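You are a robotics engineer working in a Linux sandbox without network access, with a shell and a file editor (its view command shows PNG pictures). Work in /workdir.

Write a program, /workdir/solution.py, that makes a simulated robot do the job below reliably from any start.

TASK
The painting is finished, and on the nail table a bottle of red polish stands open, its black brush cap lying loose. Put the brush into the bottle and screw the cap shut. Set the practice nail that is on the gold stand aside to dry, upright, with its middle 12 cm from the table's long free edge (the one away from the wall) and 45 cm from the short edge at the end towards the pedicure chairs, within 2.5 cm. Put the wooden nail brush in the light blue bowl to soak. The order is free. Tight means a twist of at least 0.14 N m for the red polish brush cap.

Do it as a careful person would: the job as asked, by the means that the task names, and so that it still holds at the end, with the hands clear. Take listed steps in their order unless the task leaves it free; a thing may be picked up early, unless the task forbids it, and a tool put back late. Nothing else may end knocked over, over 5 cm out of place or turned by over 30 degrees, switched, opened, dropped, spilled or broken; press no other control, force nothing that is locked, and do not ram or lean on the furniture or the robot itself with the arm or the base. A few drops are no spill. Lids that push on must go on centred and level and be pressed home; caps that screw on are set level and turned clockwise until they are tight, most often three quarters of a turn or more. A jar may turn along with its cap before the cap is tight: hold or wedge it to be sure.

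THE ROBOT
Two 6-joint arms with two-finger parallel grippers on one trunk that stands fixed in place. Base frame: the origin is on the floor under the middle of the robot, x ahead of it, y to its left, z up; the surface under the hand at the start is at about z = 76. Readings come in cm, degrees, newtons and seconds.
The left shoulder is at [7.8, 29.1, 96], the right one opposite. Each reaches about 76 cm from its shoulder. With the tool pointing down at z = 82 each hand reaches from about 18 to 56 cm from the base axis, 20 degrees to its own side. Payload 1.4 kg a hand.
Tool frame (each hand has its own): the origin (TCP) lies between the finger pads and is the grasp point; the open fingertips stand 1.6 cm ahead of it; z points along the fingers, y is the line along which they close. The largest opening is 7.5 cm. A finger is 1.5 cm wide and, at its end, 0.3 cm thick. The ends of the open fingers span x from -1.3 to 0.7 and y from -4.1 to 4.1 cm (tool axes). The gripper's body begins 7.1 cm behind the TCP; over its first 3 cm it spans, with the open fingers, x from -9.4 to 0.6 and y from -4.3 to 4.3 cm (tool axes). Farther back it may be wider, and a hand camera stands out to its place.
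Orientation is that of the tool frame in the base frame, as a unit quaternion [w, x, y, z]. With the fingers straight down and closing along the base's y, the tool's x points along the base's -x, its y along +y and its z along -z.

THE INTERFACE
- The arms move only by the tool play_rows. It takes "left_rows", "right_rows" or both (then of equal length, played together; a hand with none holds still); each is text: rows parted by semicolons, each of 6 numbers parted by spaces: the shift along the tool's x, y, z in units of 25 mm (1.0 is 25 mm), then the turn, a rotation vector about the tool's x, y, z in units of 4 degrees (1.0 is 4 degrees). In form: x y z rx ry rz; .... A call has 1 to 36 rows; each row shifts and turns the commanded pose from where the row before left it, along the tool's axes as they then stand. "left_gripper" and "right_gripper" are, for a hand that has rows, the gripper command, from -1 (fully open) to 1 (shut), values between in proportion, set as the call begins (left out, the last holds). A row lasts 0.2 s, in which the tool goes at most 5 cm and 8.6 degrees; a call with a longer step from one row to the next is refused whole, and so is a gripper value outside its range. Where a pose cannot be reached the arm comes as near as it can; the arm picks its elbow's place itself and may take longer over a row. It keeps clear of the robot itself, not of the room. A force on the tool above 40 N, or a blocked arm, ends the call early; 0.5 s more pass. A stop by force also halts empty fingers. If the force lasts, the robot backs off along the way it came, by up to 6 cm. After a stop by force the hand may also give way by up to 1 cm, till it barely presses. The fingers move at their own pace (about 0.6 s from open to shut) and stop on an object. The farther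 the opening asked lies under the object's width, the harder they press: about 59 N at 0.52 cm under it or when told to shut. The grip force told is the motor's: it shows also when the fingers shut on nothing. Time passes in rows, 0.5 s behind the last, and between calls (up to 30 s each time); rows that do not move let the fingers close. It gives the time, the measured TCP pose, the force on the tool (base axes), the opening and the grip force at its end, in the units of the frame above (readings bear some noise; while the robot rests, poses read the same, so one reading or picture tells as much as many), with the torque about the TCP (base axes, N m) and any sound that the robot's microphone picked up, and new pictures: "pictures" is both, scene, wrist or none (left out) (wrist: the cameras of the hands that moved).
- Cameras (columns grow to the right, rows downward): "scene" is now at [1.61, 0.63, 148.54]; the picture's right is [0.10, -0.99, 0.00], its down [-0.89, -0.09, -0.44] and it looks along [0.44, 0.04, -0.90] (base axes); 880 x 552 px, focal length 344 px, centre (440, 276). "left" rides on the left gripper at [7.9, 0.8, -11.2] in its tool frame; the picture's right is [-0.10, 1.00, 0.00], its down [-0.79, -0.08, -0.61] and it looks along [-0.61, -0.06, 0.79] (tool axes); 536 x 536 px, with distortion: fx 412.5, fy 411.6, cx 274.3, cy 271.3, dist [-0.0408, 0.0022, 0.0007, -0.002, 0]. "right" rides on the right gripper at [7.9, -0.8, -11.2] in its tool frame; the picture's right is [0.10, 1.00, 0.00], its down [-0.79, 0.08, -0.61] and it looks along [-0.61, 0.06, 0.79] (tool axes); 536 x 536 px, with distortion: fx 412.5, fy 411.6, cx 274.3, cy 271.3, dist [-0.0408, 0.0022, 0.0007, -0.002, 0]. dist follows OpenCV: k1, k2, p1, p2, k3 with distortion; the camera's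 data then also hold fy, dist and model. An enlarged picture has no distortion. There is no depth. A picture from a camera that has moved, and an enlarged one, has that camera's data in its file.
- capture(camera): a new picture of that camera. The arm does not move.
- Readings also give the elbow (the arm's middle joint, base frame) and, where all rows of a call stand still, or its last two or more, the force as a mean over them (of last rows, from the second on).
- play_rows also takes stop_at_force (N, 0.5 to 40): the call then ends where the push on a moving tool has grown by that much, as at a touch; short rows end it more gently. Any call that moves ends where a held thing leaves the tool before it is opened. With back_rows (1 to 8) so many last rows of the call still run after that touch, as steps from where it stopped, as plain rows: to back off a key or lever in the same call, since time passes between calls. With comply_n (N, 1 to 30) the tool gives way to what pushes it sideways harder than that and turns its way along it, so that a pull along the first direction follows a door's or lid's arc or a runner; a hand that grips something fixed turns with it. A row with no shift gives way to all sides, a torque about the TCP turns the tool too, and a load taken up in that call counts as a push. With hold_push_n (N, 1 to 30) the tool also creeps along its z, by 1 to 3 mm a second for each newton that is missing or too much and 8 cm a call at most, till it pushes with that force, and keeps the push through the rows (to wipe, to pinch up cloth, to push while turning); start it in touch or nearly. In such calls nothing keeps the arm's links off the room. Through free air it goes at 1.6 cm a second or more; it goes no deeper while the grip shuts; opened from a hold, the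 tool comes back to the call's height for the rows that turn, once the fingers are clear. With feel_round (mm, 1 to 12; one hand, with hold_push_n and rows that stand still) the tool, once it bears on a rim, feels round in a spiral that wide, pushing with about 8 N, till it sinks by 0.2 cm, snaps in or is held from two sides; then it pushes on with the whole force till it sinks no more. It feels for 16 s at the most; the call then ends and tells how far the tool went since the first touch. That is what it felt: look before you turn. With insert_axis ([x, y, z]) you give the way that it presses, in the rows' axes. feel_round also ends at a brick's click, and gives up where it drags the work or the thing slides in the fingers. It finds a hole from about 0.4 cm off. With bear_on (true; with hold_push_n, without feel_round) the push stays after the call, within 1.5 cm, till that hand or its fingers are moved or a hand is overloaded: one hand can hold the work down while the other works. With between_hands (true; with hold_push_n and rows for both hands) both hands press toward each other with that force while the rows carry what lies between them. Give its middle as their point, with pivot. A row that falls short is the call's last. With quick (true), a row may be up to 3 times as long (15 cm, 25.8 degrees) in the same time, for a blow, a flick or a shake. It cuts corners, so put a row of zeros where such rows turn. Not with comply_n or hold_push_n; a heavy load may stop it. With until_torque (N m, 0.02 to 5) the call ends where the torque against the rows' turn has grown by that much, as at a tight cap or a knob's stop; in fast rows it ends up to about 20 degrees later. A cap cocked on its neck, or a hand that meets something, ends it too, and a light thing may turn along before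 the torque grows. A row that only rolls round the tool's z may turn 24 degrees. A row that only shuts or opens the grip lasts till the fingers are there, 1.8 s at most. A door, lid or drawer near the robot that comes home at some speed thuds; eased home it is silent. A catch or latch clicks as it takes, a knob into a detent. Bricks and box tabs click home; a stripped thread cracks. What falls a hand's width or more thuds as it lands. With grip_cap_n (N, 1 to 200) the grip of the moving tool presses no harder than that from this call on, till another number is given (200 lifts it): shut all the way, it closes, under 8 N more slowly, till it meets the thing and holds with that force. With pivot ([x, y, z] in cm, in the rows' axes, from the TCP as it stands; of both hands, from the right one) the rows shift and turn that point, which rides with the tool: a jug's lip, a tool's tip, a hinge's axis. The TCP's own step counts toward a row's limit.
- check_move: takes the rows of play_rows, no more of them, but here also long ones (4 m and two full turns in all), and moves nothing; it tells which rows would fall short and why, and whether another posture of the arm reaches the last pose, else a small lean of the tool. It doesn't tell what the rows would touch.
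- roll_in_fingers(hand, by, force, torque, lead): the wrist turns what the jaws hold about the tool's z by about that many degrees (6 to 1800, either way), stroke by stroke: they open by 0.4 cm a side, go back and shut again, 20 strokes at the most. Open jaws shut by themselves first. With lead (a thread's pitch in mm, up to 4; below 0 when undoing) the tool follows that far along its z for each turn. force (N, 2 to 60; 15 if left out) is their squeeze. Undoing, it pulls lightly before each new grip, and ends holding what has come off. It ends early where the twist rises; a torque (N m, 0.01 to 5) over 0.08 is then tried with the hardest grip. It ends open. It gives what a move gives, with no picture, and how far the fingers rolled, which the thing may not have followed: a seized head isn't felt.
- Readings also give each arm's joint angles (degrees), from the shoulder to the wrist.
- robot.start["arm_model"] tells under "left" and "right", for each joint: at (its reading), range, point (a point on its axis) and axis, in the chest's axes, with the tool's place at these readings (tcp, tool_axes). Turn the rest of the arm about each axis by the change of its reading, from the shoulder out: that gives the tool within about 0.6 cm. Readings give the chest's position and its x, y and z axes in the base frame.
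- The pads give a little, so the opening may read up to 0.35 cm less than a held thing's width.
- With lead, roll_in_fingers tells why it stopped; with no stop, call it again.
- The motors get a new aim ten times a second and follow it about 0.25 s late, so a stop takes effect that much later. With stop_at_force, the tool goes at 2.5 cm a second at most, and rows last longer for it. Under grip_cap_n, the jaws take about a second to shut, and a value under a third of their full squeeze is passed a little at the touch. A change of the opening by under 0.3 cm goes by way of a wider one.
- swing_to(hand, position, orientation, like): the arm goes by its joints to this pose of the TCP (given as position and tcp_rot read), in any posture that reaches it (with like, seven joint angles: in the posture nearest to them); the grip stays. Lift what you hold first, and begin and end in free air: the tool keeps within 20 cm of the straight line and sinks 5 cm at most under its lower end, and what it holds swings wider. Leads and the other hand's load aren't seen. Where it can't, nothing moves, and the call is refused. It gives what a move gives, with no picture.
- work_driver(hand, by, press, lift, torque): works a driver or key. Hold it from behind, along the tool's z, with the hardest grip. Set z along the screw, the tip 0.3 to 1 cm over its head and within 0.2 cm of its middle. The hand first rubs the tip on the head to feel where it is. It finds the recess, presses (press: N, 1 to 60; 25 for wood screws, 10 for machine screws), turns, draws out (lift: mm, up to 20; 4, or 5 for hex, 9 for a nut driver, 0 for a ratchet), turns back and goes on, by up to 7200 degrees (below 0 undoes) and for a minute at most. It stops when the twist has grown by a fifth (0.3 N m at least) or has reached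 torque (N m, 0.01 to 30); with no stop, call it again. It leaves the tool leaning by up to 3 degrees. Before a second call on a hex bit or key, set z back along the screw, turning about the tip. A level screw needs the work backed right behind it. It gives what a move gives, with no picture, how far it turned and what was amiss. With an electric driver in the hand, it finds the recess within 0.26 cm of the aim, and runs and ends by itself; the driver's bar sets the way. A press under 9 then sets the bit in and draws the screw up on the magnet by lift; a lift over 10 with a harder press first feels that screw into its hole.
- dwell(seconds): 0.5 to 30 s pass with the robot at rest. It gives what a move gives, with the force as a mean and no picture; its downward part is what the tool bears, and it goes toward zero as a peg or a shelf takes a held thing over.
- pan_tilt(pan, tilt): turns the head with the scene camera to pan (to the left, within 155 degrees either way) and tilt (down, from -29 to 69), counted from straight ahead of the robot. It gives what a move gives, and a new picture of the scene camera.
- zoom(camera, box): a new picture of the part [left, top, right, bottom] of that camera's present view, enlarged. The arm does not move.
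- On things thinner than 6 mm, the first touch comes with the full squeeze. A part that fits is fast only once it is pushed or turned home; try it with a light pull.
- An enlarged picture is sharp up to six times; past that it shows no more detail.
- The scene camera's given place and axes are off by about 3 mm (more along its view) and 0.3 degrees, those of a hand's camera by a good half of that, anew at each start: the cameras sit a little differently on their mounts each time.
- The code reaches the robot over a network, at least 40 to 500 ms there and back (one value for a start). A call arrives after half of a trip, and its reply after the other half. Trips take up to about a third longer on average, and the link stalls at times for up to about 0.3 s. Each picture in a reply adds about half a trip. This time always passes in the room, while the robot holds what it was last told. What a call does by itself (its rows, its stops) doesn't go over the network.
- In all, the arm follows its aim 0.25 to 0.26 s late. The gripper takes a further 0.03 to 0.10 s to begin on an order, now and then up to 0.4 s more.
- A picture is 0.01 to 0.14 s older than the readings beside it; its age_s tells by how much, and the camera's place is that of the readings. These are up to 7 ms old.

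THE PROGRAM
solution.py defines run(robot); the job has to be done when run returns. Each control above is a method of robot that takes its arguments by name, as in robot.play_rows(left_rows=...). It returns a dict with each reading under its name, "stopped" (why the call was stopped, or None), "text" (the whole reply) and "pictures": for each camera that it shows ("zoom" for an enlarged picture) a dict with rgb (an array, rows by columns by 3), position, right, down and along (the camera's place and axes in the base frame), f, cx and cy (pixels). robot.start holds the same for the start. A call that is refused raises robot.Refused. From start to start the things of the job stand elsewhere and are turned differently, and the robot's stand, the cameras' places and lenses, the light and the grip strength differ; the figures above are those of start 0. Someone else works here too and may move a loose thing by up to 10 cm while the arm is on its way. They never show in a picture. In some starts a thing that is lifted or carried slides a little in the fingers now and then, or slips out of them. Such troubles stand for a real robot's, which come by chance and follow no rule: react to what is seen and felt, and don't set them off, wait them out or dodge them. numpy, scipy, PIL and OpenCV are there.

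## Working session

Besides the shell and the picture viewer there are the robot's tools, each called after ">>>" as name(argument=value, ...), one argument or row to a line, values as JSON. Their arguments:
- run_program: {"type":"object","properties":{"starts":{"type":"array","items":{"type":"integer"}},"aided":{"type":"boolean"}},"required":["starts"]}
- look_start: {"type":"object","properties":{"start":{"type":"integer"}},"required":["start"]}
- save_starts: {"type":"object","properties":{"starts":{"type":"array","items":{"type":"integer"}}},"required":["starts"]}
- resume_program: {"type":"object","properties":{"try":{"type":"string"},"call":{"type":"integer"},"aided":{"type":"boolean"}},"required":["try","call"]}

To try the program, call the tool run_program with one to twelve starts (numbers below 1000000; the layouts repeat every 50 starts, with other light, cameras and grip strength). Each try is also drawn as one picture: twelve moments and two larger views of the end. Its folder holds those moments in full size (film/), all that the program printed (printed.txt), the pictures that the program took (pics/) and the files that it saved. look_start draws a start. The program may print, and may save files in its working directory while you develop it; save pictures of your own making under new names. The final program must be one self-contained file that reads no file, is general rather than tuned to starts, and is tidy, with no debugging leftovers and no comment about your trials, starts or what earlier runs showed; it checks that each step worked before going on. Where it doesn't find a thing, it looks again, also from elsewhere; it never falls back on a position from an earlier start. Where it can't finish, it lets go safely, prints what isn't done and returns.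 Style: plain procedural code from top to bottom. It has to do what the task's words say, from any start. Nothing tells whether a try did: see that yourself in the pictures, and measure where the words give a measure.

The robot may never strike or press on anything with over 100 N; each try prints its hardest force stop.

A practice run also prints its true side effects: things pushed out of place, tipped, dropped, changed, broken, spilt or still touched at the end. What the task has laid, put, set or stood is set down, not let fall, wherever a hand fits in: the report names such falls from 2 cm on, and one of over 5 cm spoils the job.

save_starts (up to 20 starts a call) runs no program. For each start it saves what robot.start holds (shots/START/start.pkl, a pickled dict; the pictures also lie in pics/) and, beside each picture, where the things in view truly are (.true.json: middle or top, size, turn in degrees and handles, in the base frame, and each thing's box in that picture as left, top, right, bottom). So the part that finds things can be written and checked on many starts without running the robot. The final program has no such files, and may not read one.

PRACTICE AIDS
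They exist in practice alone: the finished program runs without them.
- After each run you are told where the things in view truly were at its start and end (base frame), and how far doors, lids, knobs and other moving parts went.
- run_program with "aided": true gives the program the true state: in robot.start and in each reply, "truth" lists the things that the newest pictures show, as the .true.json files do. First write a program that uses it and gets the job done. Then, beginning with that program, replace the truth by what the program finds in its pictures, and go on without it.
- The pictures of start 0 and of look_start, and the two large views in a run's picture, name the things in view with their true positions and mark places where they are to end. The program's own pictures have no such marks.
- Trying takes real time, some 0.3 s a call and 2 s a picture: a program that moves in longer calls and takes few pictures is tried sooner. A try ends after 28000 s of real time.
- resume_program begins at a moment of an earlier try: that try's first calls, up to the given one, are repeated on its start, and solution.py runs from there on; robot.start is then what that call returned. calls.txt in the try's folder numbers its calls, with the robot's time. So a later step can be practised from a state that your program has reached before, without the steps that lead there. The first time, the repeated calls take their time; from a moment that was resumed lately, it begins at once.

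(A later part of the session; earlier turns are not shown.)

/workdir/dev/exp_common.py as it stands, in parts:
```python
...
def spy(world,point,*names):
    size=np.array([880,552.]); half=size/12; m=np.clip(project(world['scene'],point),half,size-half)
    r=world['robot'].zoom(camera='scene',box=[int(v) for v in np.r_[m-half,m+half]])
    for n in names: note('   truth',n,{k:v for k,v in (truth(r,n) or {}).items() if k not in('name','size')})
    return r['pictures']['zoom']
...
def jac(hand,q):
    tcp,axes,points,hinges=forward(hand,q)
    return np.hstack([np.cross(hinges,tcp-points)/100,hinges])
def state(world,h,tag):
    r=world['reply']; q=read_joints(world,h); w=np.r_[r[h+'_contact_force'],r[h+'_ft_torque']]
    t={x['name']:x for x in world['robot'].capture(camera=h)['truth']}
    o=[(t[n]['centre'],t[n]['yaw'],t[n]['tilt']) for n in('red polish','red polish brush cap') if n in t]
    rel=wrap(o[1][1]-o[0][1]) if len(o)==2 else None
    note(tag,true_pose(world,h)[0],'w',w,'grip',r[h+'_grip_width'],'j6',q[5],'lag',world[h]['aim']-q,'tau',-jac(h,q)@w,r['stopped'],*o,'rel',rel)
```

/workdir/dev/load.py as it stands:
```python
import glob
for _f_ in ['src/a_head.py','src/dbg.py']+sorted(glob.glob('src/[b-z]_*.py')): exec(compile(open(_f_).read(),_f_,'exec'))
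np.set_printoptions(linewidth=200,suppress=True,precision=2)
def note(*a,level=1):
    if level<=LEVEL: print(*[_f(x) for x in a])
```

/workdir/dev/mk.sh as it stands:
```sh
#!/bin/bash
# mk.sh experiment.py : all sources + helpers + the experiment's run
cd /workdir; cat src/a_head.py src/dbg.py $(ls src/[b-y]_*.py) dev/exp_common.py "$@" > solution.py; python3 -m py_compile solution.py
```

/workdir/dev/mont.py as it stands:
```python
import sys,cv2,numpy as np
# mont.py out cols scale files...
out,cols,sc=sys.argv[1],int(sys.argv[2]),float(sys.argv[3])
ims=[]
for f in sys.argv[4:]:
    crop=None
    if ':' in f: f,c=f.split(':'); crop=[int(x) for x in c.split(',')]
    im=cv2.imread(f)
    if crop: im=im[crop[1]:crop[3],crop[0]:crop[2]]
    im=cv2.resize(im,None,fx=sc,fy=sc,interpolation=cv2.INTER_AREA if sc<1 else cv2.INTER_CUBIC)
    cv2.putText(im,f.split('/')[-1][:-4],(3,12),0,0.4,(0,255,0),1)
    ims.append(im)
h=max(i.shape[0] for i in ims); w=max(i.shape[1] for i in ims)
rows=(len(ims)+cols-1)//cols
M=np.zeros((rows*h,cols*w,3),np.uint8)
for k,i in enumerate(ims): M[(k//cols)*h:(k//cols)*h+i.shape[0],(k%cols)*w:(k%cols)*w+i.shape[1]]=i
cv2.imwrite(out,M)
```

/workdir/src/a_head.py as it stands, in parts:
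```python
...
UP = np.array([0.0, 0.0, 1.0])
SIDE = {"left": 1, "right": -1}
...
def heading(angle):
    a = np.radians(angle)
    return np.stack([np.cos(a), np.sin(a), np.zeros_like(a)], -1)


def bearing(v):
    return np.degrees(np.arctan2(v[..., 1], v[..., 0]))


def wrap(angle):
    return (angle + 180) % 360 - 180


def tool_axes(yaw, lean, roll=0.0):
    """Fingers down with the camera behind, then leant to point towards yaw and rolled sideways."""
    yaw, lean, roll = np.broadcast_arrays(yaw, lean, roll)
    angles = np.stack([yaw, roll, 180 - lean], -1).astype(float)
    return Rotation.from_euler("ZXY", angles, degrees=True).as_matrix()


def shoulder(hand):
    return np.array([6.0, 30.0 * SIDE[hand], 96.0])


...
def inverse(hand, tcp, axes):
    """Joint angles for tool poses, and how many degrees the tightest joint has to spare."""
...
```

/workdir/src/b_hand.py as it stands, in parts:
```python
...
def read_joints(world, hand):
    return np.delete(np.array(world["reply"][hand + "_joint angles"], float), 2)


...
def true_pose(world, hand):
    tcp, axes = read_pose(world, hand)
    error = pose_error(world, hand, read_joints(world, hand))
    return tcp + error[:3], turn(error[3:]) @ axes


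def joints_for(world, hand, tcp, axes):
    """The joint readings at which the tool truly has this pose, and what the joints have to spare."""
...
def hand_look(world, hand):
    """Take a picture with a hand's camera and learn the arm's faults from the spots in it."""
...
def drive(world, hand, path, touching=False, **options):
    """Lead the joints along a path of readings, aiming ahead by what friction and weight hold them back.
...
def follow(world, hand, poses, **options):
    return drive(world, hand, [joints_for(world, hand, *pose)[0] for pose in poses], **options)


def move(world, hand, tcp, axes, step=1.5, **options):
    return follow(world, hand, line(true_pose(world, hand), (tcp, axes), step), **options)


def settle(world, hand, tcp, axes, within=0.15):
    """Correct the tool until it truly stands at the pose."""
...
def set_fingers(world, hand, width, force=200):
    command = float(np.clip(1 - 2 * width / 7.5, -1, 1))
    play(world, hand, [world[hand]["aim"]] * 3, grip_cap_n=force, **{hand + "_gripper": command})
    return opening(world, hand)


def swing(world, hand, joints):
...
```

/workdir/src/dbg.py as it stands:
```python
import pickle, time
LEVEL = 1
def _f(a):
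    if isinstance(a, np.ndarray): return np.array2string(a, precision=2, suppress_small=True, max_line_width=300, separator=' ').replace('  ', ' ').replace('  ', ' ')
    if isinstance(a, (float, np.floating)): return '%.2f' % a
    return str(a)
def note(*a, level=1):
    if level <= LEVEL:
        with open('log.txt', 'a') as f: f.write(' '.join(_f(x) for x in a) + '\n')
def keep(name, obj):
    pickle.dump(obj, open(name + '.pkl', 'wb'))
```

```bash
cd /workdir && R=$(ls -d runs/* | tail -1); cat $R/log.txt
```

```text
back [34.16 -6.43 82.97] w [ 1.7 1.8 -0.8 0. 0.06 0.02] grip 4.95 j6 -74.00 lag [ 0.12 -0.62 -0.01 -0. 0.49 0.29] tau [-0.12 0. 0.67 0.56 0.07 0.13] None ([34.0, -6.2, 78.4], 92.0, 0) ([34.0, -6.2, 80.5], 148.0, 0) rel 56.00
grip [34.09 -6.5 83.01] w [ 1.8 1.1 -0.1 0.03 0.05 0.02] grip 2.04 j6 -73.90 lag [ 0.12 -0.52 -0.11 -0. 0.39 0.19] tau [ 0.1 0.22 0.69 0.47 -0.04 0.11] None ([33.9, -6.2, 78.5], 92.0, 2) ([33.9, -6.3, 80.6], 148.0, 2) rel 56.00
press [33.73 -6.51 82.55] w [ 1.4 0.6 27.4 -0.03 0.17 -0.01] grip 2.04 j6 -74.00 lag [-0.06 7.06 3.87 -2.77 -7. -0.1 ] tau [ 0.18 9.46 5.91 -0.36 -1.21 0.03] None ([33.9, -6.2, 78.4], 93.0, 1) ([33.9, -6.2, 80.5], 148.0, 1) rel 55.00
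turn [33.97 -6.36 82.6 ] w [-2.3 -1.7 26.1 0.1 0.14 0.03] grip 2.04 j6 -36.50 lag [-0.19 6.69 3.77 -6.69 -3.63 0.34] tau [-0.11 8.67 3.89 -1.82 -0.48 -0.07] None ([33.9, -6.2, 78.4], 92.0, 1) ([33.9, -6.2, 80.5], 108.0, 1) rel 16.00
turn [34.06 -6.31 82.57] w [-1.8 -2.1 25.8 0.24 0.05 0.04] grip 2.04 j6 -0.70 lag [ 0. 6.65 3.59 -7.69 0.84 0.53] tau [ 0.12 8.77 3.89 -1.82 0.11 0.07] None ([33.9, -6.2, 78.4], 91.0, 1) ([33.9, -6.1, 80.5], 68.0, 1) rel -23.00
turn [34.15 -6.23 82.52] w [-1.9 -0.1 23.2 0.32 -0.02 0.08] grip 2.04 j6 35.10 lag [-0.26 5.58 3.89 -5.89 4.34 0.71] tau [-0.51 8.07 4.03 -1.12 0.95 0.11] None ([33.9, -6.1, 78.5], 90.0, 2) ([33.9, -6.1, 80.5], 29.0, 2) rel -61.00
turn [34.25 -6.28 82.47] w [-0.5 0.9 22.6 0.28 -0.18 0.1 ] grip 2.04 j6 72.70 lag [-0.39 5.54 3.96 -1.69 6.5 0.57] tau [-0.47 8.13 4.97 -0.06 1.16 0.1 ] None ([34.0, -6.1, 78.5], 89.0, 2) ([34.0, -6.1, 80.4], -11.0, 2) rel -100.00
relax [34.09 -6.31 82.91] w [-0.1 -0.2 0.2 0.06 -0.03 -0.07] grip 2.04 j6 72.80 lag [-0.19 -0.96 -0.32 -0.01 0.39 -0.27] tau [ 0.1 0.1 0.03 0.01 0.02 -0.06] None ([33.7, -6.3, 78.6], 89.0, 2) ([33.8, -6.2, 80.6], -12.0, 2) rel -101.00
open [34.14 -6.35 82.92] w [-0.5 0.3 -1.7 0.04 -0.01 -0.04] grip 5.05 j6 72.80 lag [-0.09 -0.96 -0.32 0.09 0.39 -0.27] tau [-0.16 -0.59 -0.41 0. 0.05 -0.04] None ([33.6, -6.4, 78.4], 89.0, 0) ([33.6, -6.4, 80.4], -12.0, 0) rel -101.00
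back [34.08 -6.45 82.98] w [ 0.8 0.8 -2.3 -0.01 -0.11 -0.07] grip 5.05 j6 -73.90 lag [ 0.18 -0.89 0.3 -0.15 -0.22 -0.43] tau [ 0.04 -0.58 -0.01 0.38 0.01 -0.02] None ([33.6, -6.4, 78.4], 89.0, 0) ([33.6, -6.4, 80.4], -12.0, 0) rel -101.00
grip [34.07 -6.48 82.99] w [ 1.6 2.9 0.4 -0.03 -0.05 -0.08] grip 2.04 j6 -74.10 lag [ 0.18 -0.79 0.3 -0.25 -0.12 -0.23] tau [-0.35 0.57 1.24 0.78 0.05 0.05] None ([33.7, -6.3, 78.5], 89.0, 3) ([33.8, -6.2, 80.5], -11.0, 3) rel -100.00
press [33.72 -6.61 82.48] w [-1.1 -0.8 27.1 0.14 -0.22 0.01] grip 2.04 j6 -73.90 lag [ 0.2 6.77 4.17 -2.9 -6.98 -0.18] tau [-0.05 9.36 5.23 -0.64 -1.21 -0.09] None ([33.7, -6.3, 78.5], 89.0, 3) ([33.8, -6.2, 80.4], -12.0, 3) rel -101.00
turn [33.92 -6.46 82.61] w [-1.9 1.1 24.9 0.14 -0.13 0.08] grip 2.04 j6 -36.40 lag [-0.36 6.6 3.78 -6.92 -4.36 0.19] tau [-0.84 8.75 4.63 -1.02 -0.38 -0.02] None ([33.7, -6.3, 78.5], 88.0, 2) ([33.8, -6.2, 80.4], -51.0, 3) rel -139.00
turn [33.88 -6.46 82.53] w [-1.6 -0.3 26.4 0.06 -0.2 0.02] grip 2.04 j6 -0.50 lag [-0.48 6.67 3.29 -8.01 -0.48 0.27] tau [-0.32 9.15 4.45 -1.52 -0.07 0.01] None ([33.7, -6.3, 78.5], 87.0, 1) ([33.8, -6.3, 80.3], -91.0, 2) rel -178.00
turn [33.91 -6.5 82.46] w [-0.5 1.9 24.3 0.07 -0.07 0.03] grip 2.04 j6 35.40 lag [-0.54 5.42 3.89 -6.51 3.41 0.36] tau [-0.68 8.57 4.86 -0.78 0.81 -0.01] None ([33.7, -6.3, 78.4], 86.0, 1) ([33.7, -6.3, 80.3], -131.0, 1) rel 143.00
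turn [33.77 -6.62 82.32] w [ 2.1 2.2 23.5 0.04 0.18 0.12] grip 2.04 j6 73.00 lag [-0.47 5.28 3.96 -2.63 6.27 0.21] tau [-0.23 8.28 5.64 0.07 1.12 0.04] None ([33.7, -6.3, 78.4], 86.0, 1) ([33.6, -6.3, 80.3], -171.0, 1) rel 103.00
relax [34.04 -6.41 82.89] w [ 1.3 2. -0.1 0.05 -0.02 -0.06] grip 2.04 j6 72.70 lag [-0.07 -1.12 -0.42 0.05 0.2 -0.45] tau [-0.19 0.3 0.81 0.58 0.18 -0.16] None ([33.8, -6.3, 78.6], 86.0, 1) ([33.7, -6.3, 80.5], -171.0, 1) rel 103.00
open [34.18 -6.29 83.07] w [-0.4 0.2 -2.7 0.03 0.04 -0.04] grip 5.07 j6 72.40 lag [-0.17 -0.82 -0.42 0.25 0.2 -0.15] tau [-0.11 -0.98 -0.65 -0.02 0.01 -0.04] None ([33.8, -6.3, 78.4], 86.0, 0) ([33.8, -6.3, 80.3], -171.0, 0) rel 103.00
back [34.13 -6.43 83.01] w [-3.2 -3.3 -0.4 0.01 0. 0.02] grip 5.07 j6 -74.20 lag [ 0.2 -0.2 -0.12 0.08 0.28 -0. ] tau [ 0.14 -0.73 -1.71 -1.09 0.05 -0.18] None ([33.8, -6.3, 78.4], 86.0, 0) ([33.8, -6.3, 80.3], -171.0, 0) rel 103.00
grip [34.12 -6.41 83.07] w [-1.5 -2.1 0.6 0. -0.02 0.02] grip 2.00 j6 -74.30 lag [ 0.1 -0.1 -0.02 -0.12 0.18 0.1 ] tau [ 0.21 -0.11 -0.77 -0.61 -0.09 -0.09] None ([33.8, -6.2, 78.5], 86.0, 1) ([33.9, -6.2, 80.4], -171.0, 1) rel 103.00
press [33.63 -6.42 82.55] w [ 1.7 0.6 27.2 0.26 -0.17 0.07] grip 2.00 j6 -73.50 lag [-0.05 7.05 4.26 -2.65 -6.83 -0.29] tau [ 0.17 9.86 6.4 0.15 -1.29 0.12] None ([33.8, -6.2, 78.4], 85.0, 1) ([33.8, -6.2, 80.3], -172.0, 1) rel 103.00
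turn [33.93 -6.25 82.68] w [-3.2 -1.5 25.2 0.09 -0.15 0.13] grip 2.00 j6 -36.80 lag [-0.51 6.88 3.52 -6.27 -4.17 0.69] tau [-0.48 8.51 3.79 -1.65 -0.59 -0. ] None ([33.8, -6.1, 78.4], 79.0, 1) ([33.8, -6.1, 80.2], 149.0, 1) rel 70.00
turn [34.21 -6.05 82.65] w [-0.4 1.6 25.9 -0.1 0.02 0.14] grip 2.00 j6 -1.20 lag [-0.53 6.65 3.83 -7.36 0.01 1.07] tau [-0.69 9.14 4.96 -1.13 0.07 0.1 ] None ([34.0, -5.9, 78.4], 40.0, 1) ([34.0, -5.9, 80.2], 109.0, 1) rel 69.00
turn [34.62 -6.32 82.61] w [ 1.3 1.6 25.1 0.05 0.14 0.1 ] grip 2.00 j6 34.70 lag [-0.19 5.54 4.37 -5.36 3.3 1.15] tau [-0.25 9. 5.44 -0.53 0.69 0.07] None ([34.4, -6.1, 78.4], 1.0, 1) ([34.4, -6.1, 80.2], 69.0, 1) rel 68.00
turn [34.31 -6.86 82.47] w [ 3.7 1.4 23.5 0.23 0.09 0.1 ] grip 2.00 j6 72.10 lag [-0.12 5.41 4.54 -2.53 5.16 1.21] tau [ 0.36 8.63 6.21 0.52 0.88 -0. ] None ([34.3, -6.7, 78.4], -40.0, 1) ([34.3, -6.6, 80.2], 29.0, 1) rel 69.00
relax [34.42 -6.51 83.05] w [ 3.1 1.6 -3. -0.05 0.01 0.01] grip 2.00 j6 72.50 lag [ 0.18 -1.09 -0.08 0.05 -0.45 -0.01] tau [ 0.27 -0.62 0.58 0.85 -0.21 -0.13] None ([34.2, -6.6, 78.6], -40.0, 0) ([34.2, -6.6, 80.4], 28.0, 0) rel 68.00
open [34.42 -6.53 83.04] w [ 1.7 0.8 -1.9 -0.04 -0.04 0.03] grip 5.00 j6 72.50 lag [ 0.18 -1.09 -0.08 0.05 -0.55 -0.01] tau [ 0.14 -0.4 0.28 0.49 -0.17 -0.05] None ([34.2, -6.6, 78.4], -40.0, 0) ([34.2, -6.6, 80.3], 28.0, 0) rel 68.00
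```

```bash
cd /workdir && sed -n 88,100p runs/016_start28/calls.txt; cat > dev/e2.py <<'EOF'
def run(robot):
    world=pickle.load(open('/workdir/runs/013_start28/w.pkl','rb')); world['robot']=robot; h='right'
    b=np.array([*world['P']['bottle'][:2],76])+[.1,.1,0]; az=bearing(b-shoulder(h))
    top=b+UP*7.0
    def push(yaws,N,**k):
        path=[]
        for y,n in zip(*np.broadcast_arrays(yaws,N)):
            q=joints_for(world,h,top,tool_axes(az+y,0))[0]
            path.append(q+np.degrees(jac(h,q)@[0,0,-n,0,0,0]/K))
        return drive(world,h,path,touching=True,**k)
    y=0
    for N,lim,ut in [(15,80,0),(15,80,0),(12,40,0),(18,40,0),(24,40,0),(30,40,0),(36,40,0),(36,40,.3),(36,40,.24),(36,40,.2),(36,40,.16),(36,40,.12),(36,40,.08)]:
        follow(world,h,[(top,tool_axes(az+y,0)) for y in np.linspace(y,lim,20)])
        settle(world,h,top,tool_axes(az+lim,0),0.1)
        set_fingers(world,h,0)
        push(lim,np.linspace(2,N,8)); state(world,h,'press %d %.2f'%(N,ut))
        if ut:
            if not push(np.linspace(lim,-lim,30)[1:],N,until_torque=ut):
                state(world,h,'STOPPED')
                for i in range(2): world['reply']=robot.dwell(seconds=1); state(world,h,'dwell')
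                return
            state(world,h,'  turn')
        else:
            for a in (lim,0):
                push(np.linspace(a,a-lim,12)[1:],N); state(world,h,'  turn')
        push(-lim,np.linspace(N,0,8)); y=-lim
        set_fingers(world,h,5)
EOF
dev/mk.sh dev/e2.py
```

```text
88 106.5 s play_rows
89 106.7 s capture
90 109.0 s play_rows
91 109.2 s capture
92 110.8 s play_rows
93 110.9 s capture
94 118.9 s play_rows
95 120.2 s play_rows
96 121.1 s play_rows
97 122.0 s play_rows
98 122.1 s capture
99 123.9 s play_rows
100 124.1 s capture
```

>>> resume_program(
  try="013_start28",
  call=54,
  aided=true,
)

```text
start 28: the program ran to its end; ended at 295 s after 120 calls; force stops 0; side effects: polish red cap is still touched; picture: runs/017_start28/film.png
truly, at the start (base frame, cm): red polish middle [33.9, -6.3, 78.4], turned 85.0 degrees; practice nail on the gold stand middle [55.9, -21.6, 77.3], turned -172.0 degrees; nail table top [60.5, -12.5, 76.0], turned 0.0 degrees; nail brush middle [63.1, -3.1, 77.7], turned -10.0 degrees; soak bowl middle [40.2, -39.6, 78.8], turned -28.0 degrees; red polish brush cap middle [40.3, -15.1, 77.1], turned 0.0 degrees; practice nail on the grey stand middle [54.7, -28.5, 77.3], turned 0.0 degrees; pink polish brush cap middle [55.0, -5.0, 80.2], turned -90.0 degrees; coral polish brush cap middle [61.0, -12.0, 80.2], turned -70.0 degrees; practice nail on the black stand middle [55.9, -36.0, 77.3], turned 0.0 degrees; pink polish middle [55.0, -5.0, 78.4], turned -90.0 degrees; coral polish middle [61.0, -12.0, 78.4], turned -70.0 degrees; practice nail on the green stand middle [65.0, -25.0, 77.3], turned 0.0 degrees; practice nail on the blue stand middle [67.0, -34.0, 77.3],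 turned 0.0 degrees
truly, at the end (base frame, cm): red polish middle [33.5, -7.2, 78.5], turned -155.0 degrees; nail brush middle [63.1, -3.1, 77.7], turned -10.0 degrees; red polish brush cap middle [33.5, -7.1, 80.3], turned -92.0 degrees; coral polish brush cap middle [61.0, -12.0, 80.2], turned -70.0 degrees; practice nail on the green stand middle [65.0, -25.0, 77.3], turned 0.0 degrees; white buffer block middle [75.0, -8.0, 77.2], turned 25.0 degrees; practice nail on the blue stand middle [67.0, -34.0, 77.3], turned 0.0 degrees; nail lamp key middle [71.0, 15.0, 85.9], slid to -0.0 (shut 0.0, open 0.2)
truly, parts that move: nail lamp key slides from 0 (shut) to 2 (open) mm: -0 at the start, -0 to -0 on the way, -0 at the end
```

```bash
cd /workdir && R=$(ls -d runs/* | tail -1); cat $R/log.txt | sed 's/tau \[[^]]*\]//'
```

```text
press 15 0.00 [33.98 -6.38 82.71] w [-1.1 -1.5 13.5 -0.05 0.05 -0.01] grip 2.06 j6 -74.00 lag [-0.08 3.85 2.35 -1.18 -3.53 -0.05]  None ([33.9, -6.2, 78.5], 92.0, 1) ([33.9, -6.2, 80.5], 148.0, 1) rel 56.00
  turn [34.12 -6.29 82.6 ] w [-1.2 -1. 13.1 0.07 0.11 0.06] grip 2.06 j6 -0.60 lag [-0.23 3.93 1.46 -3.17 0.23 0.33]  None ([33.9, -6.2, 78.5], 91.0, 1) ([33.9, -6.2, 80.5], 68.0, 1) rel -23.00
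  turn [34.34 -6.37 82.54] w [ 1.2 1.1 10.2 0.25 -0.01 0.1 ] grip 2.06 j6 72.70 lag [-0.31 2.48 2.37 -0.59 3.21 0.45]  None ([33.9, -6.2, 78.5], 89.0, 1) ([33.9, -6.1, 80.4], -11.0, 1) rel -100.00
press 15 0.00 [33.87 -6.34 82.81] w [-0.8 -1.2 16.6 0.13 0.04 0.05] grip 2.01 j6 -74.00 lag [-0.13 4.14 2.05 -1.31 -3.43 -0.03]  None ([33.7, -6.3, 78.5], 89.0, 2) ([33.8, -6.3, 80.4], -12.0, 2) rel -101.00
  turn [34.02 -6.46 82.69] w [-2.3 -0.6 13.8 0.04 -0.09 0.06] grip 2.01 j6 -1.00 lag [-0.41 3.72 1.86 -4.02 -0.34 0.62]  None ([33.7, -6.4, 78.5], 87.0, 1) ([33.8, -6.4, 80.4], -91.0, 1) rel -178.00
  turn [34.04 -6.61 82.59] w [ 3.2 2.6 12. 0.05 0.17 0.12] grip 2.01 j6 72.80 lag [-0.2 2.86 2.06 -1.41 3.14 0.25]  None ([33.6, -6.4, 78.5], 86.0, 1) ([33.6, -6.4, 80.3], -172.0, 1) rel 102.00
press 12 0.00 [33.95 -6.27 82.74] w [-1.5 -1.3 11.3 0.1 -0.06 0.02] grip 2.00 j6 -36.60 lag [ 0.09 3.13 1.94 -2.57 -1.74 0.31]  None ([33.8, -6.4, 78.5], 85.0, 2) ([33.8, -6.4, 80.3], -172.0, 2) rel 103.00
  turn [34.33 -6.34 82.71] w [ 1.3 1.8 11.3 -0.09 0.05 0.1 ] grip 2.00 j6 -1.00 lag [-0.35 3.09 1.39 -2.44 -0.69 0.68]  None ([34.0, -6.3, 78.5], 68.0, 1) ([34.0, -6.3, 80.3], 149.0, 1) rel 81.00
  turn [34.64 -6.77 82.72] w [4.4 2.6 7.2 0.01 0.05 0.08] grip 2.00 j6 34.70 lag [-0.12 1.99 1.82 -1.93 0.03 0.94]  None ([34.3, -6.8, 78.5], 29.0, 2) ([34.3, -6.8, 80.3], 109.0, 2) rel 80.00
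press 18 0.00 [33.93 -6.39 82.9 ] w [-0.9 -1.5 17.7 0.02 0.05 -0.02] grip 1.97 j6 -36.60 lag [-0.1 4.72 2.92 -4.36 -3.2 0.01]  None ([33.9, -6.6, 78.4], 29.0, 0) ([33.9, -6.6, 80.3], 108.0, 1) rel 79.00
  turn [33.74 -6.63 82.86] w [-2.3 -1.2 18.3 0.13 0.08 0.12] grip 1.97 j6 -1.10 lag [-0.28 4.49 2.42 -5.87 -0.05 0.8 ]  None ([33.3, -6.7, 78.5], -7.0, 1) ([33.3, -6.7, 80.3], 69.0, 1) rel 76.00
  turn [33.36 -6.42 82.84] w [ 2.1 2.4 15.4 0.24 -0.02 0.07] grip 1.97 j6 34.80 lag [-0.65 3.33 2.69 -5.37 3.16 0.87]  None ([32.7, -6.3, 78.5], -47.0, 1) ([32.7, -6.3, 80.3], 29.0, 2) rel 76.00
press 24 0.00 [33.78 -6.25 82.7 ] w [-0.3 1.6 24. -0.07 -0.12 0.03] grip 2.00 j6 -35.90 lag [-0.26 6.23 3.51 -5.31 -3.84 -0.32]  None ([33.4, -6.3, 78.5], -48.0, 6) ([33.6, -6.3, 80.3], 29.0, 6) rel 77.00
  turn [34.28 -6.05 82.67] w [-0.7 1.5 22.6 -0.12 -0.03 0.08] grip 2.00 j6 -1.10 lag [-0.6 5.7 3.57 -6.18 -0.57 0.85]  None ([33.9, -5.9, 78.5], -86.0, 5) ([33.9, -6.0, 80.3], -10.0, 5) rel 76.00
  turn [34.74 -6.41 82.66] w [ 3.3 2.4 20.3 -0.04 0.17 0.05] grip 2.00 j6 34.80 lag [-0.27 4.76 3.88 -4.46 1.73 0.93]  None ([34.5, -6.1, 78.5], -126.0, 5) ([34.4, -6.3, 80.3], -50.0, 5) rel 76.00
press 30 0.00 [33.79 -6.43 82.53] w [-1.4 -1. 28.8 0.12 -0.1 0.05] grip 2.00 j6 -36.60 lag [-0.14 7.49 4.03 -6.5 -4.94 0.14]  None ([33.9, -5.9, 78.4], -126.0, 0) ([34.0, -5.9, 80.2], -51.0, 0) rel 75.00
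  turn [33.81 -6.1 82.67] w [-1.5 -1.1 28.6 0.07 -0.08 0.18] grip 2.00 j6 -1.40 lag [-0.62 7.26 4.06 -8.3 0.09 1.18]  None ([33.9, -5.7, 78.4], -156.0, 0) ([33.9, -5.7, 80.2], -90.0, 0) rel 66.00
  turn [34. -6.14 82.59] w [ 1. 1.6 26. 0.09 0.04 0.15] grip 2.00 j6 34.80 lag [-0.58 6.33 4.09 -5.98 4.08 0.97]  None ([34.2, -5.8, 78.4], 164.0, 0) ([34.2, -5.8, 80.2], -130.0, 0) rel 66.00
press 36 0.00 [33.63 -6.53 82.15] w [ 0.7 -0.5 32.3 0.07 -0.16 0.02] grip 2.01 j6 -36.40 lag [-0.02 8.39 4.98 -8.07 -5.87 0.22]  None ([33.9, -6.0, 78.4], 163.0, 0) ([33.9, -6.0, 80.2], -131.0, 0) rel 66.00
  turn [33.65 -6.31 82.13] w [-1.9 0.3 31.8 0.13 -0.05 0.14] grip 2.01 j6 -1.60 lag [-0.58 8.16 4.46 -9.87 -0.16 1.43]  None ([33.9, -5.8, 78.4], 127.0, 0) ([33.9, -5.8, 80.2], -169.0, 0) rel 64.00
  turn [33.92 -6.23 82.29] w [ 1. 1.8 29.9 0.15 0.03 0.15] grip 2.01 j6 34.60 lag [-0.55 7.33 4.83 -7.16 4.71 1.23]  None ([34.1, -5.9, 78.4], 87.0, 0) ([34.1, -5.9, 80.2], 150.0, 0) rel 63.00
press 36 0.30 [33.69 -6.46 82.16] w [-1.3 -0.6 33.1 0.15 -0.31 0.02] grip 2.02 j6 -36.30 lag [-0.19 8.37 5.4 -8.04 -6.08 0.01]  None ([33.9, -6.1, 78.5], 86.0, 1) ([33.9, -6.1, 80.2], 149.0, 2) rel 63.00
  turn [34.39 -6.46 82.1 ] w [ 0.7 -0.5 29.9 -0.04 0.02 0.11] grip 2.03 j6 34.60 lag [-0.4 7.57 4.85 -6.27 3.45 1.12]  None ([34.6, -6.0, 78.5], 7.0, 2) ([34.6, -6.0, 80.3], 71.0, 2) rel 64.00
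press 36 0.24 [33.71 -6.58 82.19] w [-0.7 -0.1 31.9 0. -0.18 0.06] grip 2.02 j6 -36.50 lag [-0.3 8.45 5.16 -7.94 -6.04 0.2 ]  None ([33.9, -6.3, 78.4], 6.0, 0) ([33.9, -6.3, 80.2], 70.0, 0) rel 64.00
  turn [33.67 -6.7 82.2 ] w [-0.8 -0.3 29.4 0.18 -0.12 0.19] grip 2.01 j6 34.20 lag [-0.59 7.28 4.81 -8.09 4.32 1.51]  None ([33.6, -6.3, 78.4], -72.0, 0) ([33.6, -6.3, 80.2], -9.0, 0) rel 63.00
press 36 0.20 [33.73 -6.47 82.26] w [-1.8 -1.9 32.9 0. -0.28 0.02] grip 2.01 j6 -36.30 lag [-0.18 8.44 5.17 -8.29 -6.23 0.04]  None ([33.8, -6.2, 78.5], -73.0, 4) ([33.9, -6.3, 80.3], -10.0, 4) rel 63.00
  turn [34.74 -6.63 82.18] w [ 0.2 -0.4 29.3 0.08 0.14 0.09] grip 1.96 j6 34.80 lag [-0.43 7.64 4.82 -6.5 2.08 0.95]  None ([34.8, -6.3, 78.5], -152.0, 3) ([34.8, -6.3, 80.3], -88.0, 3) rel 64.00
press 36 0.16 [33.66 -6.53 82.15] w [ 0.4 -1. 32.8 0.1 0.11 0.01] grip 2.02 j6 -36.60 lag [-0.17 8.52 5.22 -7.91 -5.85 0.27]  None ([34.0, -6.2, 78.4], -152.0, 1) ([34.0, -6.2, 80.2], -89.0, 1) rel 63.00
STOP right stopped in row 3 (right hand): the torque grew by the amount asked; the commanded pose is now the measured one []
STOPPED [33.67 -7.19 82.93] w [1.3 0.9 5.6 0. 0.03 0.05] grip 2.02 j6 -34.20 lag [0. 0. 0. 0. 0. 0.]  stopped in row 3 (right hand): the torque grew by the amount asked; the commanded pose is now the measured one ([33.5, -7.2, 78.5], -155.0, 2) ([33.5, -7.1, 80.3], -92.0, 2) rel 63.00
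dwell [33.67 -7.17 82.94] w [ 0.7 0.3 3.4 -0.08 0.02 0.07] grip 2.02 j6 -34.20 lag [0. 0. 0. 0. 0. 0.]  None ([33.5, -7.2, 78.5], -155.0, 2) ([33.5, -7.1, 80.3], -92.0, 2) rel 63.00
dwell [33.68 -7.17 82.94] w [-0.2 0.4 4. -0.06 0.01 0.04] grip 2.02 j6 -34.20 lag [0. 0. 0. 0. 0. 0.]  None ([33.5, -7.2, 78.5], -155.0, 2) ([33.5, -7.1, 80.3], -92.0, 2) rel 63.00
```

```bash
cd /workdir && cat > dev/t_two.py <<'EOF'
exec(open('dev/load.py').read())
from scipy.spatial import cKDTree
def box(x,y,z,step=0.4):
    return np.stack(np.meshgrid(*[np.linspace(a,b,int(abs(b-a)/step)+2) for a,b in(x,y,z)]),-1).reshape(-1,3)
def hp(hand,w):
    P=[]
    zs=[-7.1,-4,-2,0,1.6]
    for z in np.linspace(-7.1,1.6,25):
        x=np.interp(z,zs,[-9.4,-5.2,-3.5,-2,-.7]); t=np.interp(z,zs,[2.8,2.3,1.5,.75,.3])
        for s in(1,-1): P.append(box((x,.7),(s*w/2,s*(w/2+t)),(z,z)))
    c=.85*SIDE[hand]
    P+=[box((-9.4,.6),(-4.5,4.5),(-10.1,-7.1)),box((-7.3,-1.5),(-2.9,2.9),(-20,-10),.8),box((7.3,10.1),(c-1.4,c+1.4),(-13.7,-10.9)),box((-2,8),(c-.6,c+.6),(-13.6,-12.2))]
    return np.vstack(P)
for la in(45,50):
  Ra=tool_axes(0,la); A=hp('left',3.3)@Ra.T+np.array([0,0,1.8])-Ra[:,2]*.9; T=cKDTree(A)
  print('A',la,'lowest',A[:,2].min(), A[A[:,0]<-8,2].min())
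  for lb in(-20,-30,-40,-50,60,68):
    o=[]
    for d in range(0,70,10):
        Rb=tool_axes(180+d,lb); B=hp('right',3.0)@Rb.T+np.array([0,0,6.3])-Rb[:,2]*.8
        near=np.linalg.norm(B-[0,0,6.3],axis=1)<3.5
        o.append('%.1f/%.1f'%(T.query(B[near])[0].min(),T.query(B[~near])[0].min()))
    print(lb,o,'low %.1f'%B[:,2].min())
EOF
python3 dev/t_two.py; python3 dev/mont.py pics/m.png 2 1 runs/009_start28/pics/*zoom.png 2>/dev/null; ls runs/009_start28/pics/*zoom.png
```

```text
A 45 lowest 0.8100505063388334 3.0020815280171296
-20 ['0.0/0.0', '0.0/0.0', '0.0/0.0', '0.0/0.0', '0.0/0.0', '0.0/0.0', '0.1/0.0'] low 5.3
-30 ['0.1/0.0', '0.0/0.0', '0.0/0.0', '0.0/0.0', '0.0/0.0', '0.1/0.0', '0.0/0.0'] low 5.3
-40 ['0.1/0.0', '0.0/0.0', '0.0/0.0', '0.0/0.0', '0.0/0.0', '0.0/0.0', '0.1/0.0'] low 5.2
-50 ['0.0/0.0', '0.0/0.0', '0.0/0.0', '0.0/0.0', '0.1/0.0', '0.1/0.0', '0.0/0.0'] low 4.2
60 ['0.0/0.1', '0.0/0.0', '0.0/0.0', '0.0/0.0', '0.0/0.0', '0.0/0.0', '0.0/0.0'] low 3.4
68 ['0.0/0.2', '0.0/0.0', '0.0/0.0', '0.0/0.0', '0.0/0.0', '0.0/0.0', '0.0/0.0'] low 1.3
A 50 lowest 0.813817563036138 1.6478449187994855
-20 ['0.0/0.0', '0.0/0.0', '0.0/0.0', '0.0/0.0', '0.0/0.0', '0.0/0.0', '0.1/0.0'] low 5.3
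-30 ['0.0/0.0', '0.0/0.0', '0.0/0.0', '0.0/0.0', '0.0/0.0', '0.0/0.0', '0.0/0.0'] low 5.3
-40 ['0.0/0.0', '0.0/0.0', '0.0/0.0', '0.0/0.0', '0.1/0.0', '0.0/0.0', '0.1/0.0'] low 5.2
-50 ['0.1/0.0', '0.0/0.0', '0.0/0.0', '0.0/0.0', '0.0/0.0', '0.0/0.0', '0.0/0.0'] low 4.2
60 ['0.1/0.4', '0.0/0.2', '0.1/0.1', '0.0/0.0', '0.0/0.0', '0.1/0.0', '0.0/0.0'] low 3.4
68 ['0.1/0.8', '0.0/0.4', '0.1/0.2', '0.0/0.1', '0.0/0.1', '0.0/0.0', '0.0/0.0'] low 1.3
runs/009_start28/pics/004_zoom.png
runs/009_start28/pics/005_zoom.png
runs/009_start28/pics/006_zoom.png
runs/009_start28/pics/007_zoom.png
runs/009_start28/pics/019_zoom.png
runs/009_start28/pics/030_zoom.png
runs/009_start28/pics/048_zoom.png
runs/009_start28/pics/060_zoom.png
```

```bash
cd /workdir && sed -i 's/tool_axes(180+d,lb)/tool_axes(180*(lb>0)+d,lb)/' dev/t_two.py && python3 dev/t_two.py;  python3 dev/mont.py pics/m.png 2 0.8 runs/009_start28/pics/0[1-6]*zoom.png
```

```text
A 45 lowest 0.8100505063388334 3.0020815280171296
-20 ['0.1/0.1', '0.0/0.1', '0.0/0.0', '0.0/0.0', '0.0/0.0', '0.0/0.0', '0.0/0.0'] low 5.3
-30 ['0.1/0.3', '0.1/0.0', '0.0/0.1', '0.0/0.1', '0.0/0.1', '0.0/0.0', '0.0/0.0'] low 5.3
-40 ['0.1/0.6', '0.1/0.2', '0.0/0.1', '0.1/0.1', '0.1/0.0', '0.0/0.0', '0.0/0.0'] low 5.2
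-50 ['0.1/0.9', '0.0/0.4', '0.0/0.2', '0.0/0.1', '0.0/0.1', '0.0/0.1', '0.0/0.0'] low 4.2
60 ['0.0/0.1', '0.0/0.0', '0.0/0.0', '0.0/0.0', '0.0/0.0', '0.0/0.0', '0.0/0.0'] low 3.4
68 ['0.0/0.2', '0.0/0.0', '0.0/0.0', '0.0/0.0', '0.0/0.0', '0.0/0.0', '0.0/0.0'] low 1.3
A 50 lowest 0.813817563036138 1.6478449187994855
-20 ['0.1/0.4', '0.0/0.2', '0.0/0.1', '0.0/0.0', '0.0/0.0', '0.0/0.0', '0.0/0.0'] low 5.3
-30 ['0.2/0.8', '0.0/0.3', '0.1/0.1', '0.1/0.1', '0.0/0.0', '0.0/0.0', '0.0/0.0'] low 5.3
-40 ['0.1/1.1', '0.1/0.6', '0.1/0.2', '0.0/0.1', '0.1/0.0', '0.0/0.1', '0.0/0.0'] low 5.2
-50 ['0.1/1.4', '0.0/1.0', '0.1/0.5', '0.0/0.1', '0.0/0.1', '0.0/0.1', '0.0/0.0'] low 4.2
60 ['0.1/0.4', '0.0/0.2', '0.1/0.1', '0.0/0.0', '0.0/0.0', '0.1/0.0', '0.0/0.0'] low 3.4
68 ['0.1/0.8', '0.0/0.4', '0.1/0.2', '0.0/0.1', '0.0/0.1', '0.0/0.0', '0.0/0.0'] low 1.3
```

View /workdir/pics/m.png

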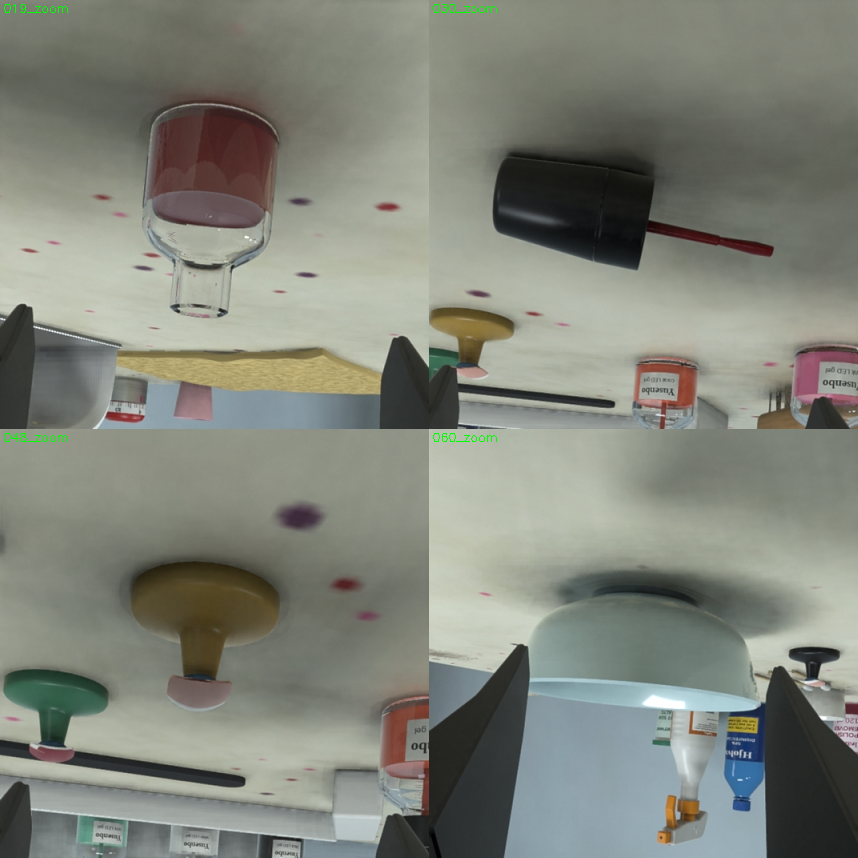

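```bash
cd /workdir && python3 - <<'EOF'
s=open('dev/t_two.py').read()
exec(s[:s.index('for la in')])
for la in(-35,-40,-45):
  Ra=tool_axes(180,la); A=hp('left',3.3)@Ra.T+np.array([0,0,1.6])-Ra[:,2]*.6; T=cKDTree(A)
  print('A',la,'lowest',A[:,2].min(), A[A[:,0]<-8,2].min())
  for lb in(55,60,65):
    o=[]
    for d in range(-75,80,15):
        Rb=tool_axes(180*(lb>0)+d,lb); B=hp('right',3.4)@Rb.T+np.array([0,0,5.6])-Rb[:,2]*.6
        o.append('%.1f'%T.query(B)[0].min())
    print(lb,*o,'low %.1f'%B[:,2].min())
for L,z in((-40,78),(62,82),(0,78),(45,78),(-35,78),(-25,78)):
  print('lean',L)
  for off in range(0,181,15):
    d=np.arange(15,80.); p=shoulder('left')*[1,1,0]+[0,0,z]+d[:,None]*[1,0,0]
    sp=inverse('left',p,tool_axes(off+180*(L<0)+0*d,L))[1]
    ok=d[sp>5]; print(' ',off,(ok.min(),ok.max()) if len(ok) else None,end=';')
  print()
EOF
```

```text
A -35 lowest 0.3793444502652759 2.424396783663559
55 0.0 0.0 0.1 0.1 0.0 0.1 0.1 0.1 0.1 0.1 0.1 low 3.9
60 0.0 0.1 0.1 0.1 0.2 0.3 0.2 0.2 0.2 0.2 0.1 low 2.6
65 0.1 0.2 0.2 0.1 0.2 0.5 0.2 0.1 0.2 0.2 0.1 low 1.3
A -40 lowest 0.3840042301004443 1.456338680962661
55 0.0 0.0 0.1 0.1 0.2 0.6 0.5 0.2 0.3 0.2 0.2 low 3.9
60 0.1 0.2 0.3 0.2 0.4 0.8 0.4 0.2 0.3 0.2 0.2 low 2.6
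65 0.1 0.2 0.3 0.3 0.4 0.7 0.4 0.3 0.3 0.2 0.1 low 1.3
A -45 lowest 0.3979184719828691 0.3979184719828691
55 0.0 0.1 0.2 0.4 0.7 1.0 0.7 0.4 0.4 0.5 0.5 low 3.9
60 0.1 0.5 0.4 0.4 0.7 1.0 0.7 0.4 0.4 0.5 0.5 low 2.6
65 0.4 0.5 0.5 0.4 0.6 1.0 0.6 0.4 0.5 0.5 0.4 low 1.3
lean -40
  0 None;  15 None;  30 None;  45 (np.float64(15.0), np.float64(29.0));  60 (np.float64(15.0), np.float64(60.0));  75 (np.float64(15.0), np.float64(54.0));  90 (np.float64(15.0), np.float64(48.0));  105 (np.float64(15.0), np.float64(43.0));  120 (np.float64(15.0), np.float64(37.0));  135 (np.float64(15.0), np.float64(33.0));  150 (np.float64(15.0), np.float64(30.0));  165 (np.float64(15.0), np.float64(28.0));  180 (np.float64(15.0), np.float64(28.0));
lean 62
  0 (np.float64(32.0), np.float64(71.0));  15 (np.float64(31.0), np.float64(71.0));  30 (np.float64(28.0), np.float64(69.0));  45 (np.float64(15.0), np.float64(66.0));  60 (np.float64(19.0), np.float64(61.0));  75 (np.float64(28.0), np.float64(54.0));  90 None;  105 None;  120 None;  135 None;  150 None;  165 None;  180 None;
lean 0
  0 (np.float64(15.0), np.float64(47.0));  15 (np.float64(15.0), np.float64(47.0));  30 (np.float64(15.0), np.float64(48.0));  45 (np.float64(15.0), np.float64(49.0));  60 (np.float64(15.0), np.float64(49.0));  75 (np.float64(15.0), np.float64(50.0));  90 (np.float64(15.0), np.float64(52.0));  105 (np.float64(15.0), np.float64(53.0));  120 (np.float64(15.0), np.float64(33.0));  135 None;  150 None;  165 None;  180 None;
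lean 45
  0 (np.float64(27.0), np.float64(66.0));  15 (np.float64(26.0), np.float64(65.0));  30 (np.float64(24.0), np.float64(64.0));  45 (np.float64(20.0), np.float64(62.0));  60 (np.float64(15.0), np.float64(58.0));  75 (np.float64(16.0), np.float64(54.0));  90 (np.float64(29.0), np.float64(50.0));  105 None;  120 None;  135 None;  150 None;  165 None;  180 None;
lean -35
  0 None;  15 None;  30 None;  45 (np.float64(18.0), np.float64(28.0));  60 (np.float64(15.0), np.float64(59.0));  75 (np.float64(15.0), np.float64(54.0));  90 (np.float64(15.0), np.float64(49.0));  105 (np.float64(15.0), np.float64(44.0));  120 (np.float64(15.0), np.float64(39.0));  135 (np.float64(15.0), np.float64(35.0));  150 (np.float64(15.0), np.float64(32.0));  165 (np.float64(15.0), np.float64(31.0));  180 (np.float64(15.0), np.float64(30.0));
lean -25
  0 None;  15 None;  30 None;  45 (np.float64(18.0), np.float64(25.0));  60 (np.float64(15.0), np.float64(58.0));  75 (np.float64(15.0), np.float64(54.0));  90 (np.float64(15.0), np.float64(50.0));  105 (np.float64(15.0), np.float64(47.0));  120 (np.float64(15.0), np.float64(43.0));  135 (np.float64(15.0), np.float64(40.0));  150 (np.float64(15.0), np.float64(38.0));  165 (np.float64(15.0), np.float64(36.0));  180 (np.float64(15.0), np.float64(36.0));
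```

```bash
cd /workdir && cat > dev/e3.py <<'EOF'
def jgo(world,h,p,R,n=15):
    drive(world,h,np.linspace(read_joints(world,h),joints_for(world,h,p,R)[0],n)[1:])
def state2(world,tag):
    r=world['reply']
    t={x['name']:x for x in world['robot'].capture(camera='right')['truth']}
    o=[(t[n]['centre'],t[n]['yaw'],t[n]['tilt']) for n in('red polish','red polish brush cap') if n in t]
    rel=wrap(o[1][1]-o[0][1]) if len(o)==2 else None
    note(tag,*[x for h in SIDE for x in(np.r_[r[h+'_contact_force'],r[h+'_ft_torque']],(world[h]['aim']-read_joints(world,h)).round(1))],r['stopped'],*o,'rel',rel,r.get('sound'))
def run(robot):
    world=pickle.load(open('/workdir/runs/013_start28/w.pkl','rb')); world['robot']=robot; A,B='left','right'
    b=np.array([*world['P']['bottle'][:2],76])+[.1,.1,0]
    p,R=true_pose(world,B); move(world,B,p+10*UP,R)
    def poseB(y): 
        R=tool_axes(55+y,63); return b+5.7*UP-R[:,2]*.6,R
    p,R=poseB(30); jgo(world,B,p+6*UP-8*R[:,2],R); hand_look(world,B)
    Ra=tool_axes(55,-42); pa=b+1.7*UP-Ra[:,2]*.6
    swing(world,A,joints_for(world,A,pa+12*UP,Ra)[0]); hand_look(world,A)
    settle(world,A,pa+6*UP,Ra,.3); hand_look(world,A)
    settle(world,A,pa,Ra); hand_look(world,A); settle(world,A,pa,Ra)
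    set_fingers(world,A,0,40); state2(world,'hold')
    settle(world,B,p-4*heading(85),R,.3); hand_look(world,B); set_fingers(world,B,3.4)
    settle(world,B,p,R); state2(world,'in'); hand_look(world,A); spy(world,b+8*UP)
    for stroke in range(8):
        set_fingers(world,B,0,40); state2(world,'grip')
        for a in(30,10,-10) if stroke>3 else (30,):
            follow(world,B,[poseB(y) for y in np.linspace(a,a-20 if stroke>3 else -30,8)[1:]],touching=True); state2(world,' turn')
        set_fingers(world,B,3.4)
        if stroke==0: spy(world,b+8*UP)
        follow(world,B,[poseB(y) for y in np.linspace(-30,30,10)[1:]]); settle(world,B,*poseB(30))
EOF
dev/mk.sh dev/e3.py
```

```text
(no output)
```

>>> resume_program(
  try="013_start28",
  call=54,
  aided=true,
)

```text
start 28: the program ran to its end; ended at 212 s after 124 calls; force stops 0; side effects: polish red is still touched; polish red cap is still touched; picture: runs/018_start28/film.png
truly, at the start (base frame, cm): red polish middle [33.9, -6.3, 78.4], turned 85.0 degrees; practice nail on the gold stand middle [55.9, -21.6, 77.3], turned -172.0 degrees; nail table top [60.5, -12.5, 76.0], turned 0.0 degrees; nail brush middle [63.1, -3.1, 77.7], turned -10.0 degrees; soak bowl middle [40.2, -39.6, 78.8], turned -28.0 degrees; red polish brush cap middle [40.3, -15.1, 77.1], turned 0.0 degrees; practice nail on the grey stand middle [54.7, -28.5, 77.3], turned 0.0 degrees; pink polish brush cap middle [55.0, -5.0, 80.2], turned -90.0 degrees; coral polish brush cap middle [61.0, -12.0, 80.2], turned -70.0 degrees; practice nail on the black stand middle [55.9, -36.0, 77.3], turned 0.0 degrees; pink polish middle [55.0, -5.0, 78.4], turned -90.0 degrees; coral polish middle [61.0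, -12.0, 78.4], turned -70.0 degrees; practice nail on the green stand middle [65.0, -25.0, 77.3], turned 0.0 degrees; practice nail on the blue stand middle [67.0, -34.0, 77.3], turned 0.0 degrees
truly, at the end (base frame, cm): red polish middle [33.7, -6.7, 78.7], turned 79.0 degrees; practice nail on the gold stand middle [55.9, -21.6, 77.3], turned -172.0 degrees; nail table top [60.5, -12.5, 76.0], turned 0.0 degrees; nail brush middle [63.1, -3.1, 77.7], turned -10.0 degrees; soak bowl middle [40.2, -39.6, 78.8], turned -28.0 degrees; red polish brush cap middle [33.6, -6.8, 80.6], turned -73.0 degrees; pink polish brush cap middle [55.0, -5.0, 80.2], turned -90.0 degrees; pink polish middle [55.0, -5.0, 78.4], turned -90.0 degrees; coral polish brush cap middle [61.0, -12.0, 80.2], turned -70.0 degrees; coral polish middle [61.0, -12.0, 78.4], turned -70.0 degrees; practice nail on the green stand middle [65.0, -25.0, 77.3], turned 0.0 degrees; practice nail on the black stand middle [55.9, -36.0, 77.3], turned 0.0 degrees; white buffer block middle [75.0, -8.0, 77.2], turned 25.0 degrees; nail lamp key middle [71.0, 15.0, 85.9], slid to -0.0 (shut 0.0, open 0.2); practice nail on the blue stand middle [67.0, -34.0, 77.3], turned 0.0 degrees
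truly, parts that move: nail lamp key slides from 0 (shut) to 2 (open) mm: -0 at the start, -0 to -0 on the way, -0 at the end
```

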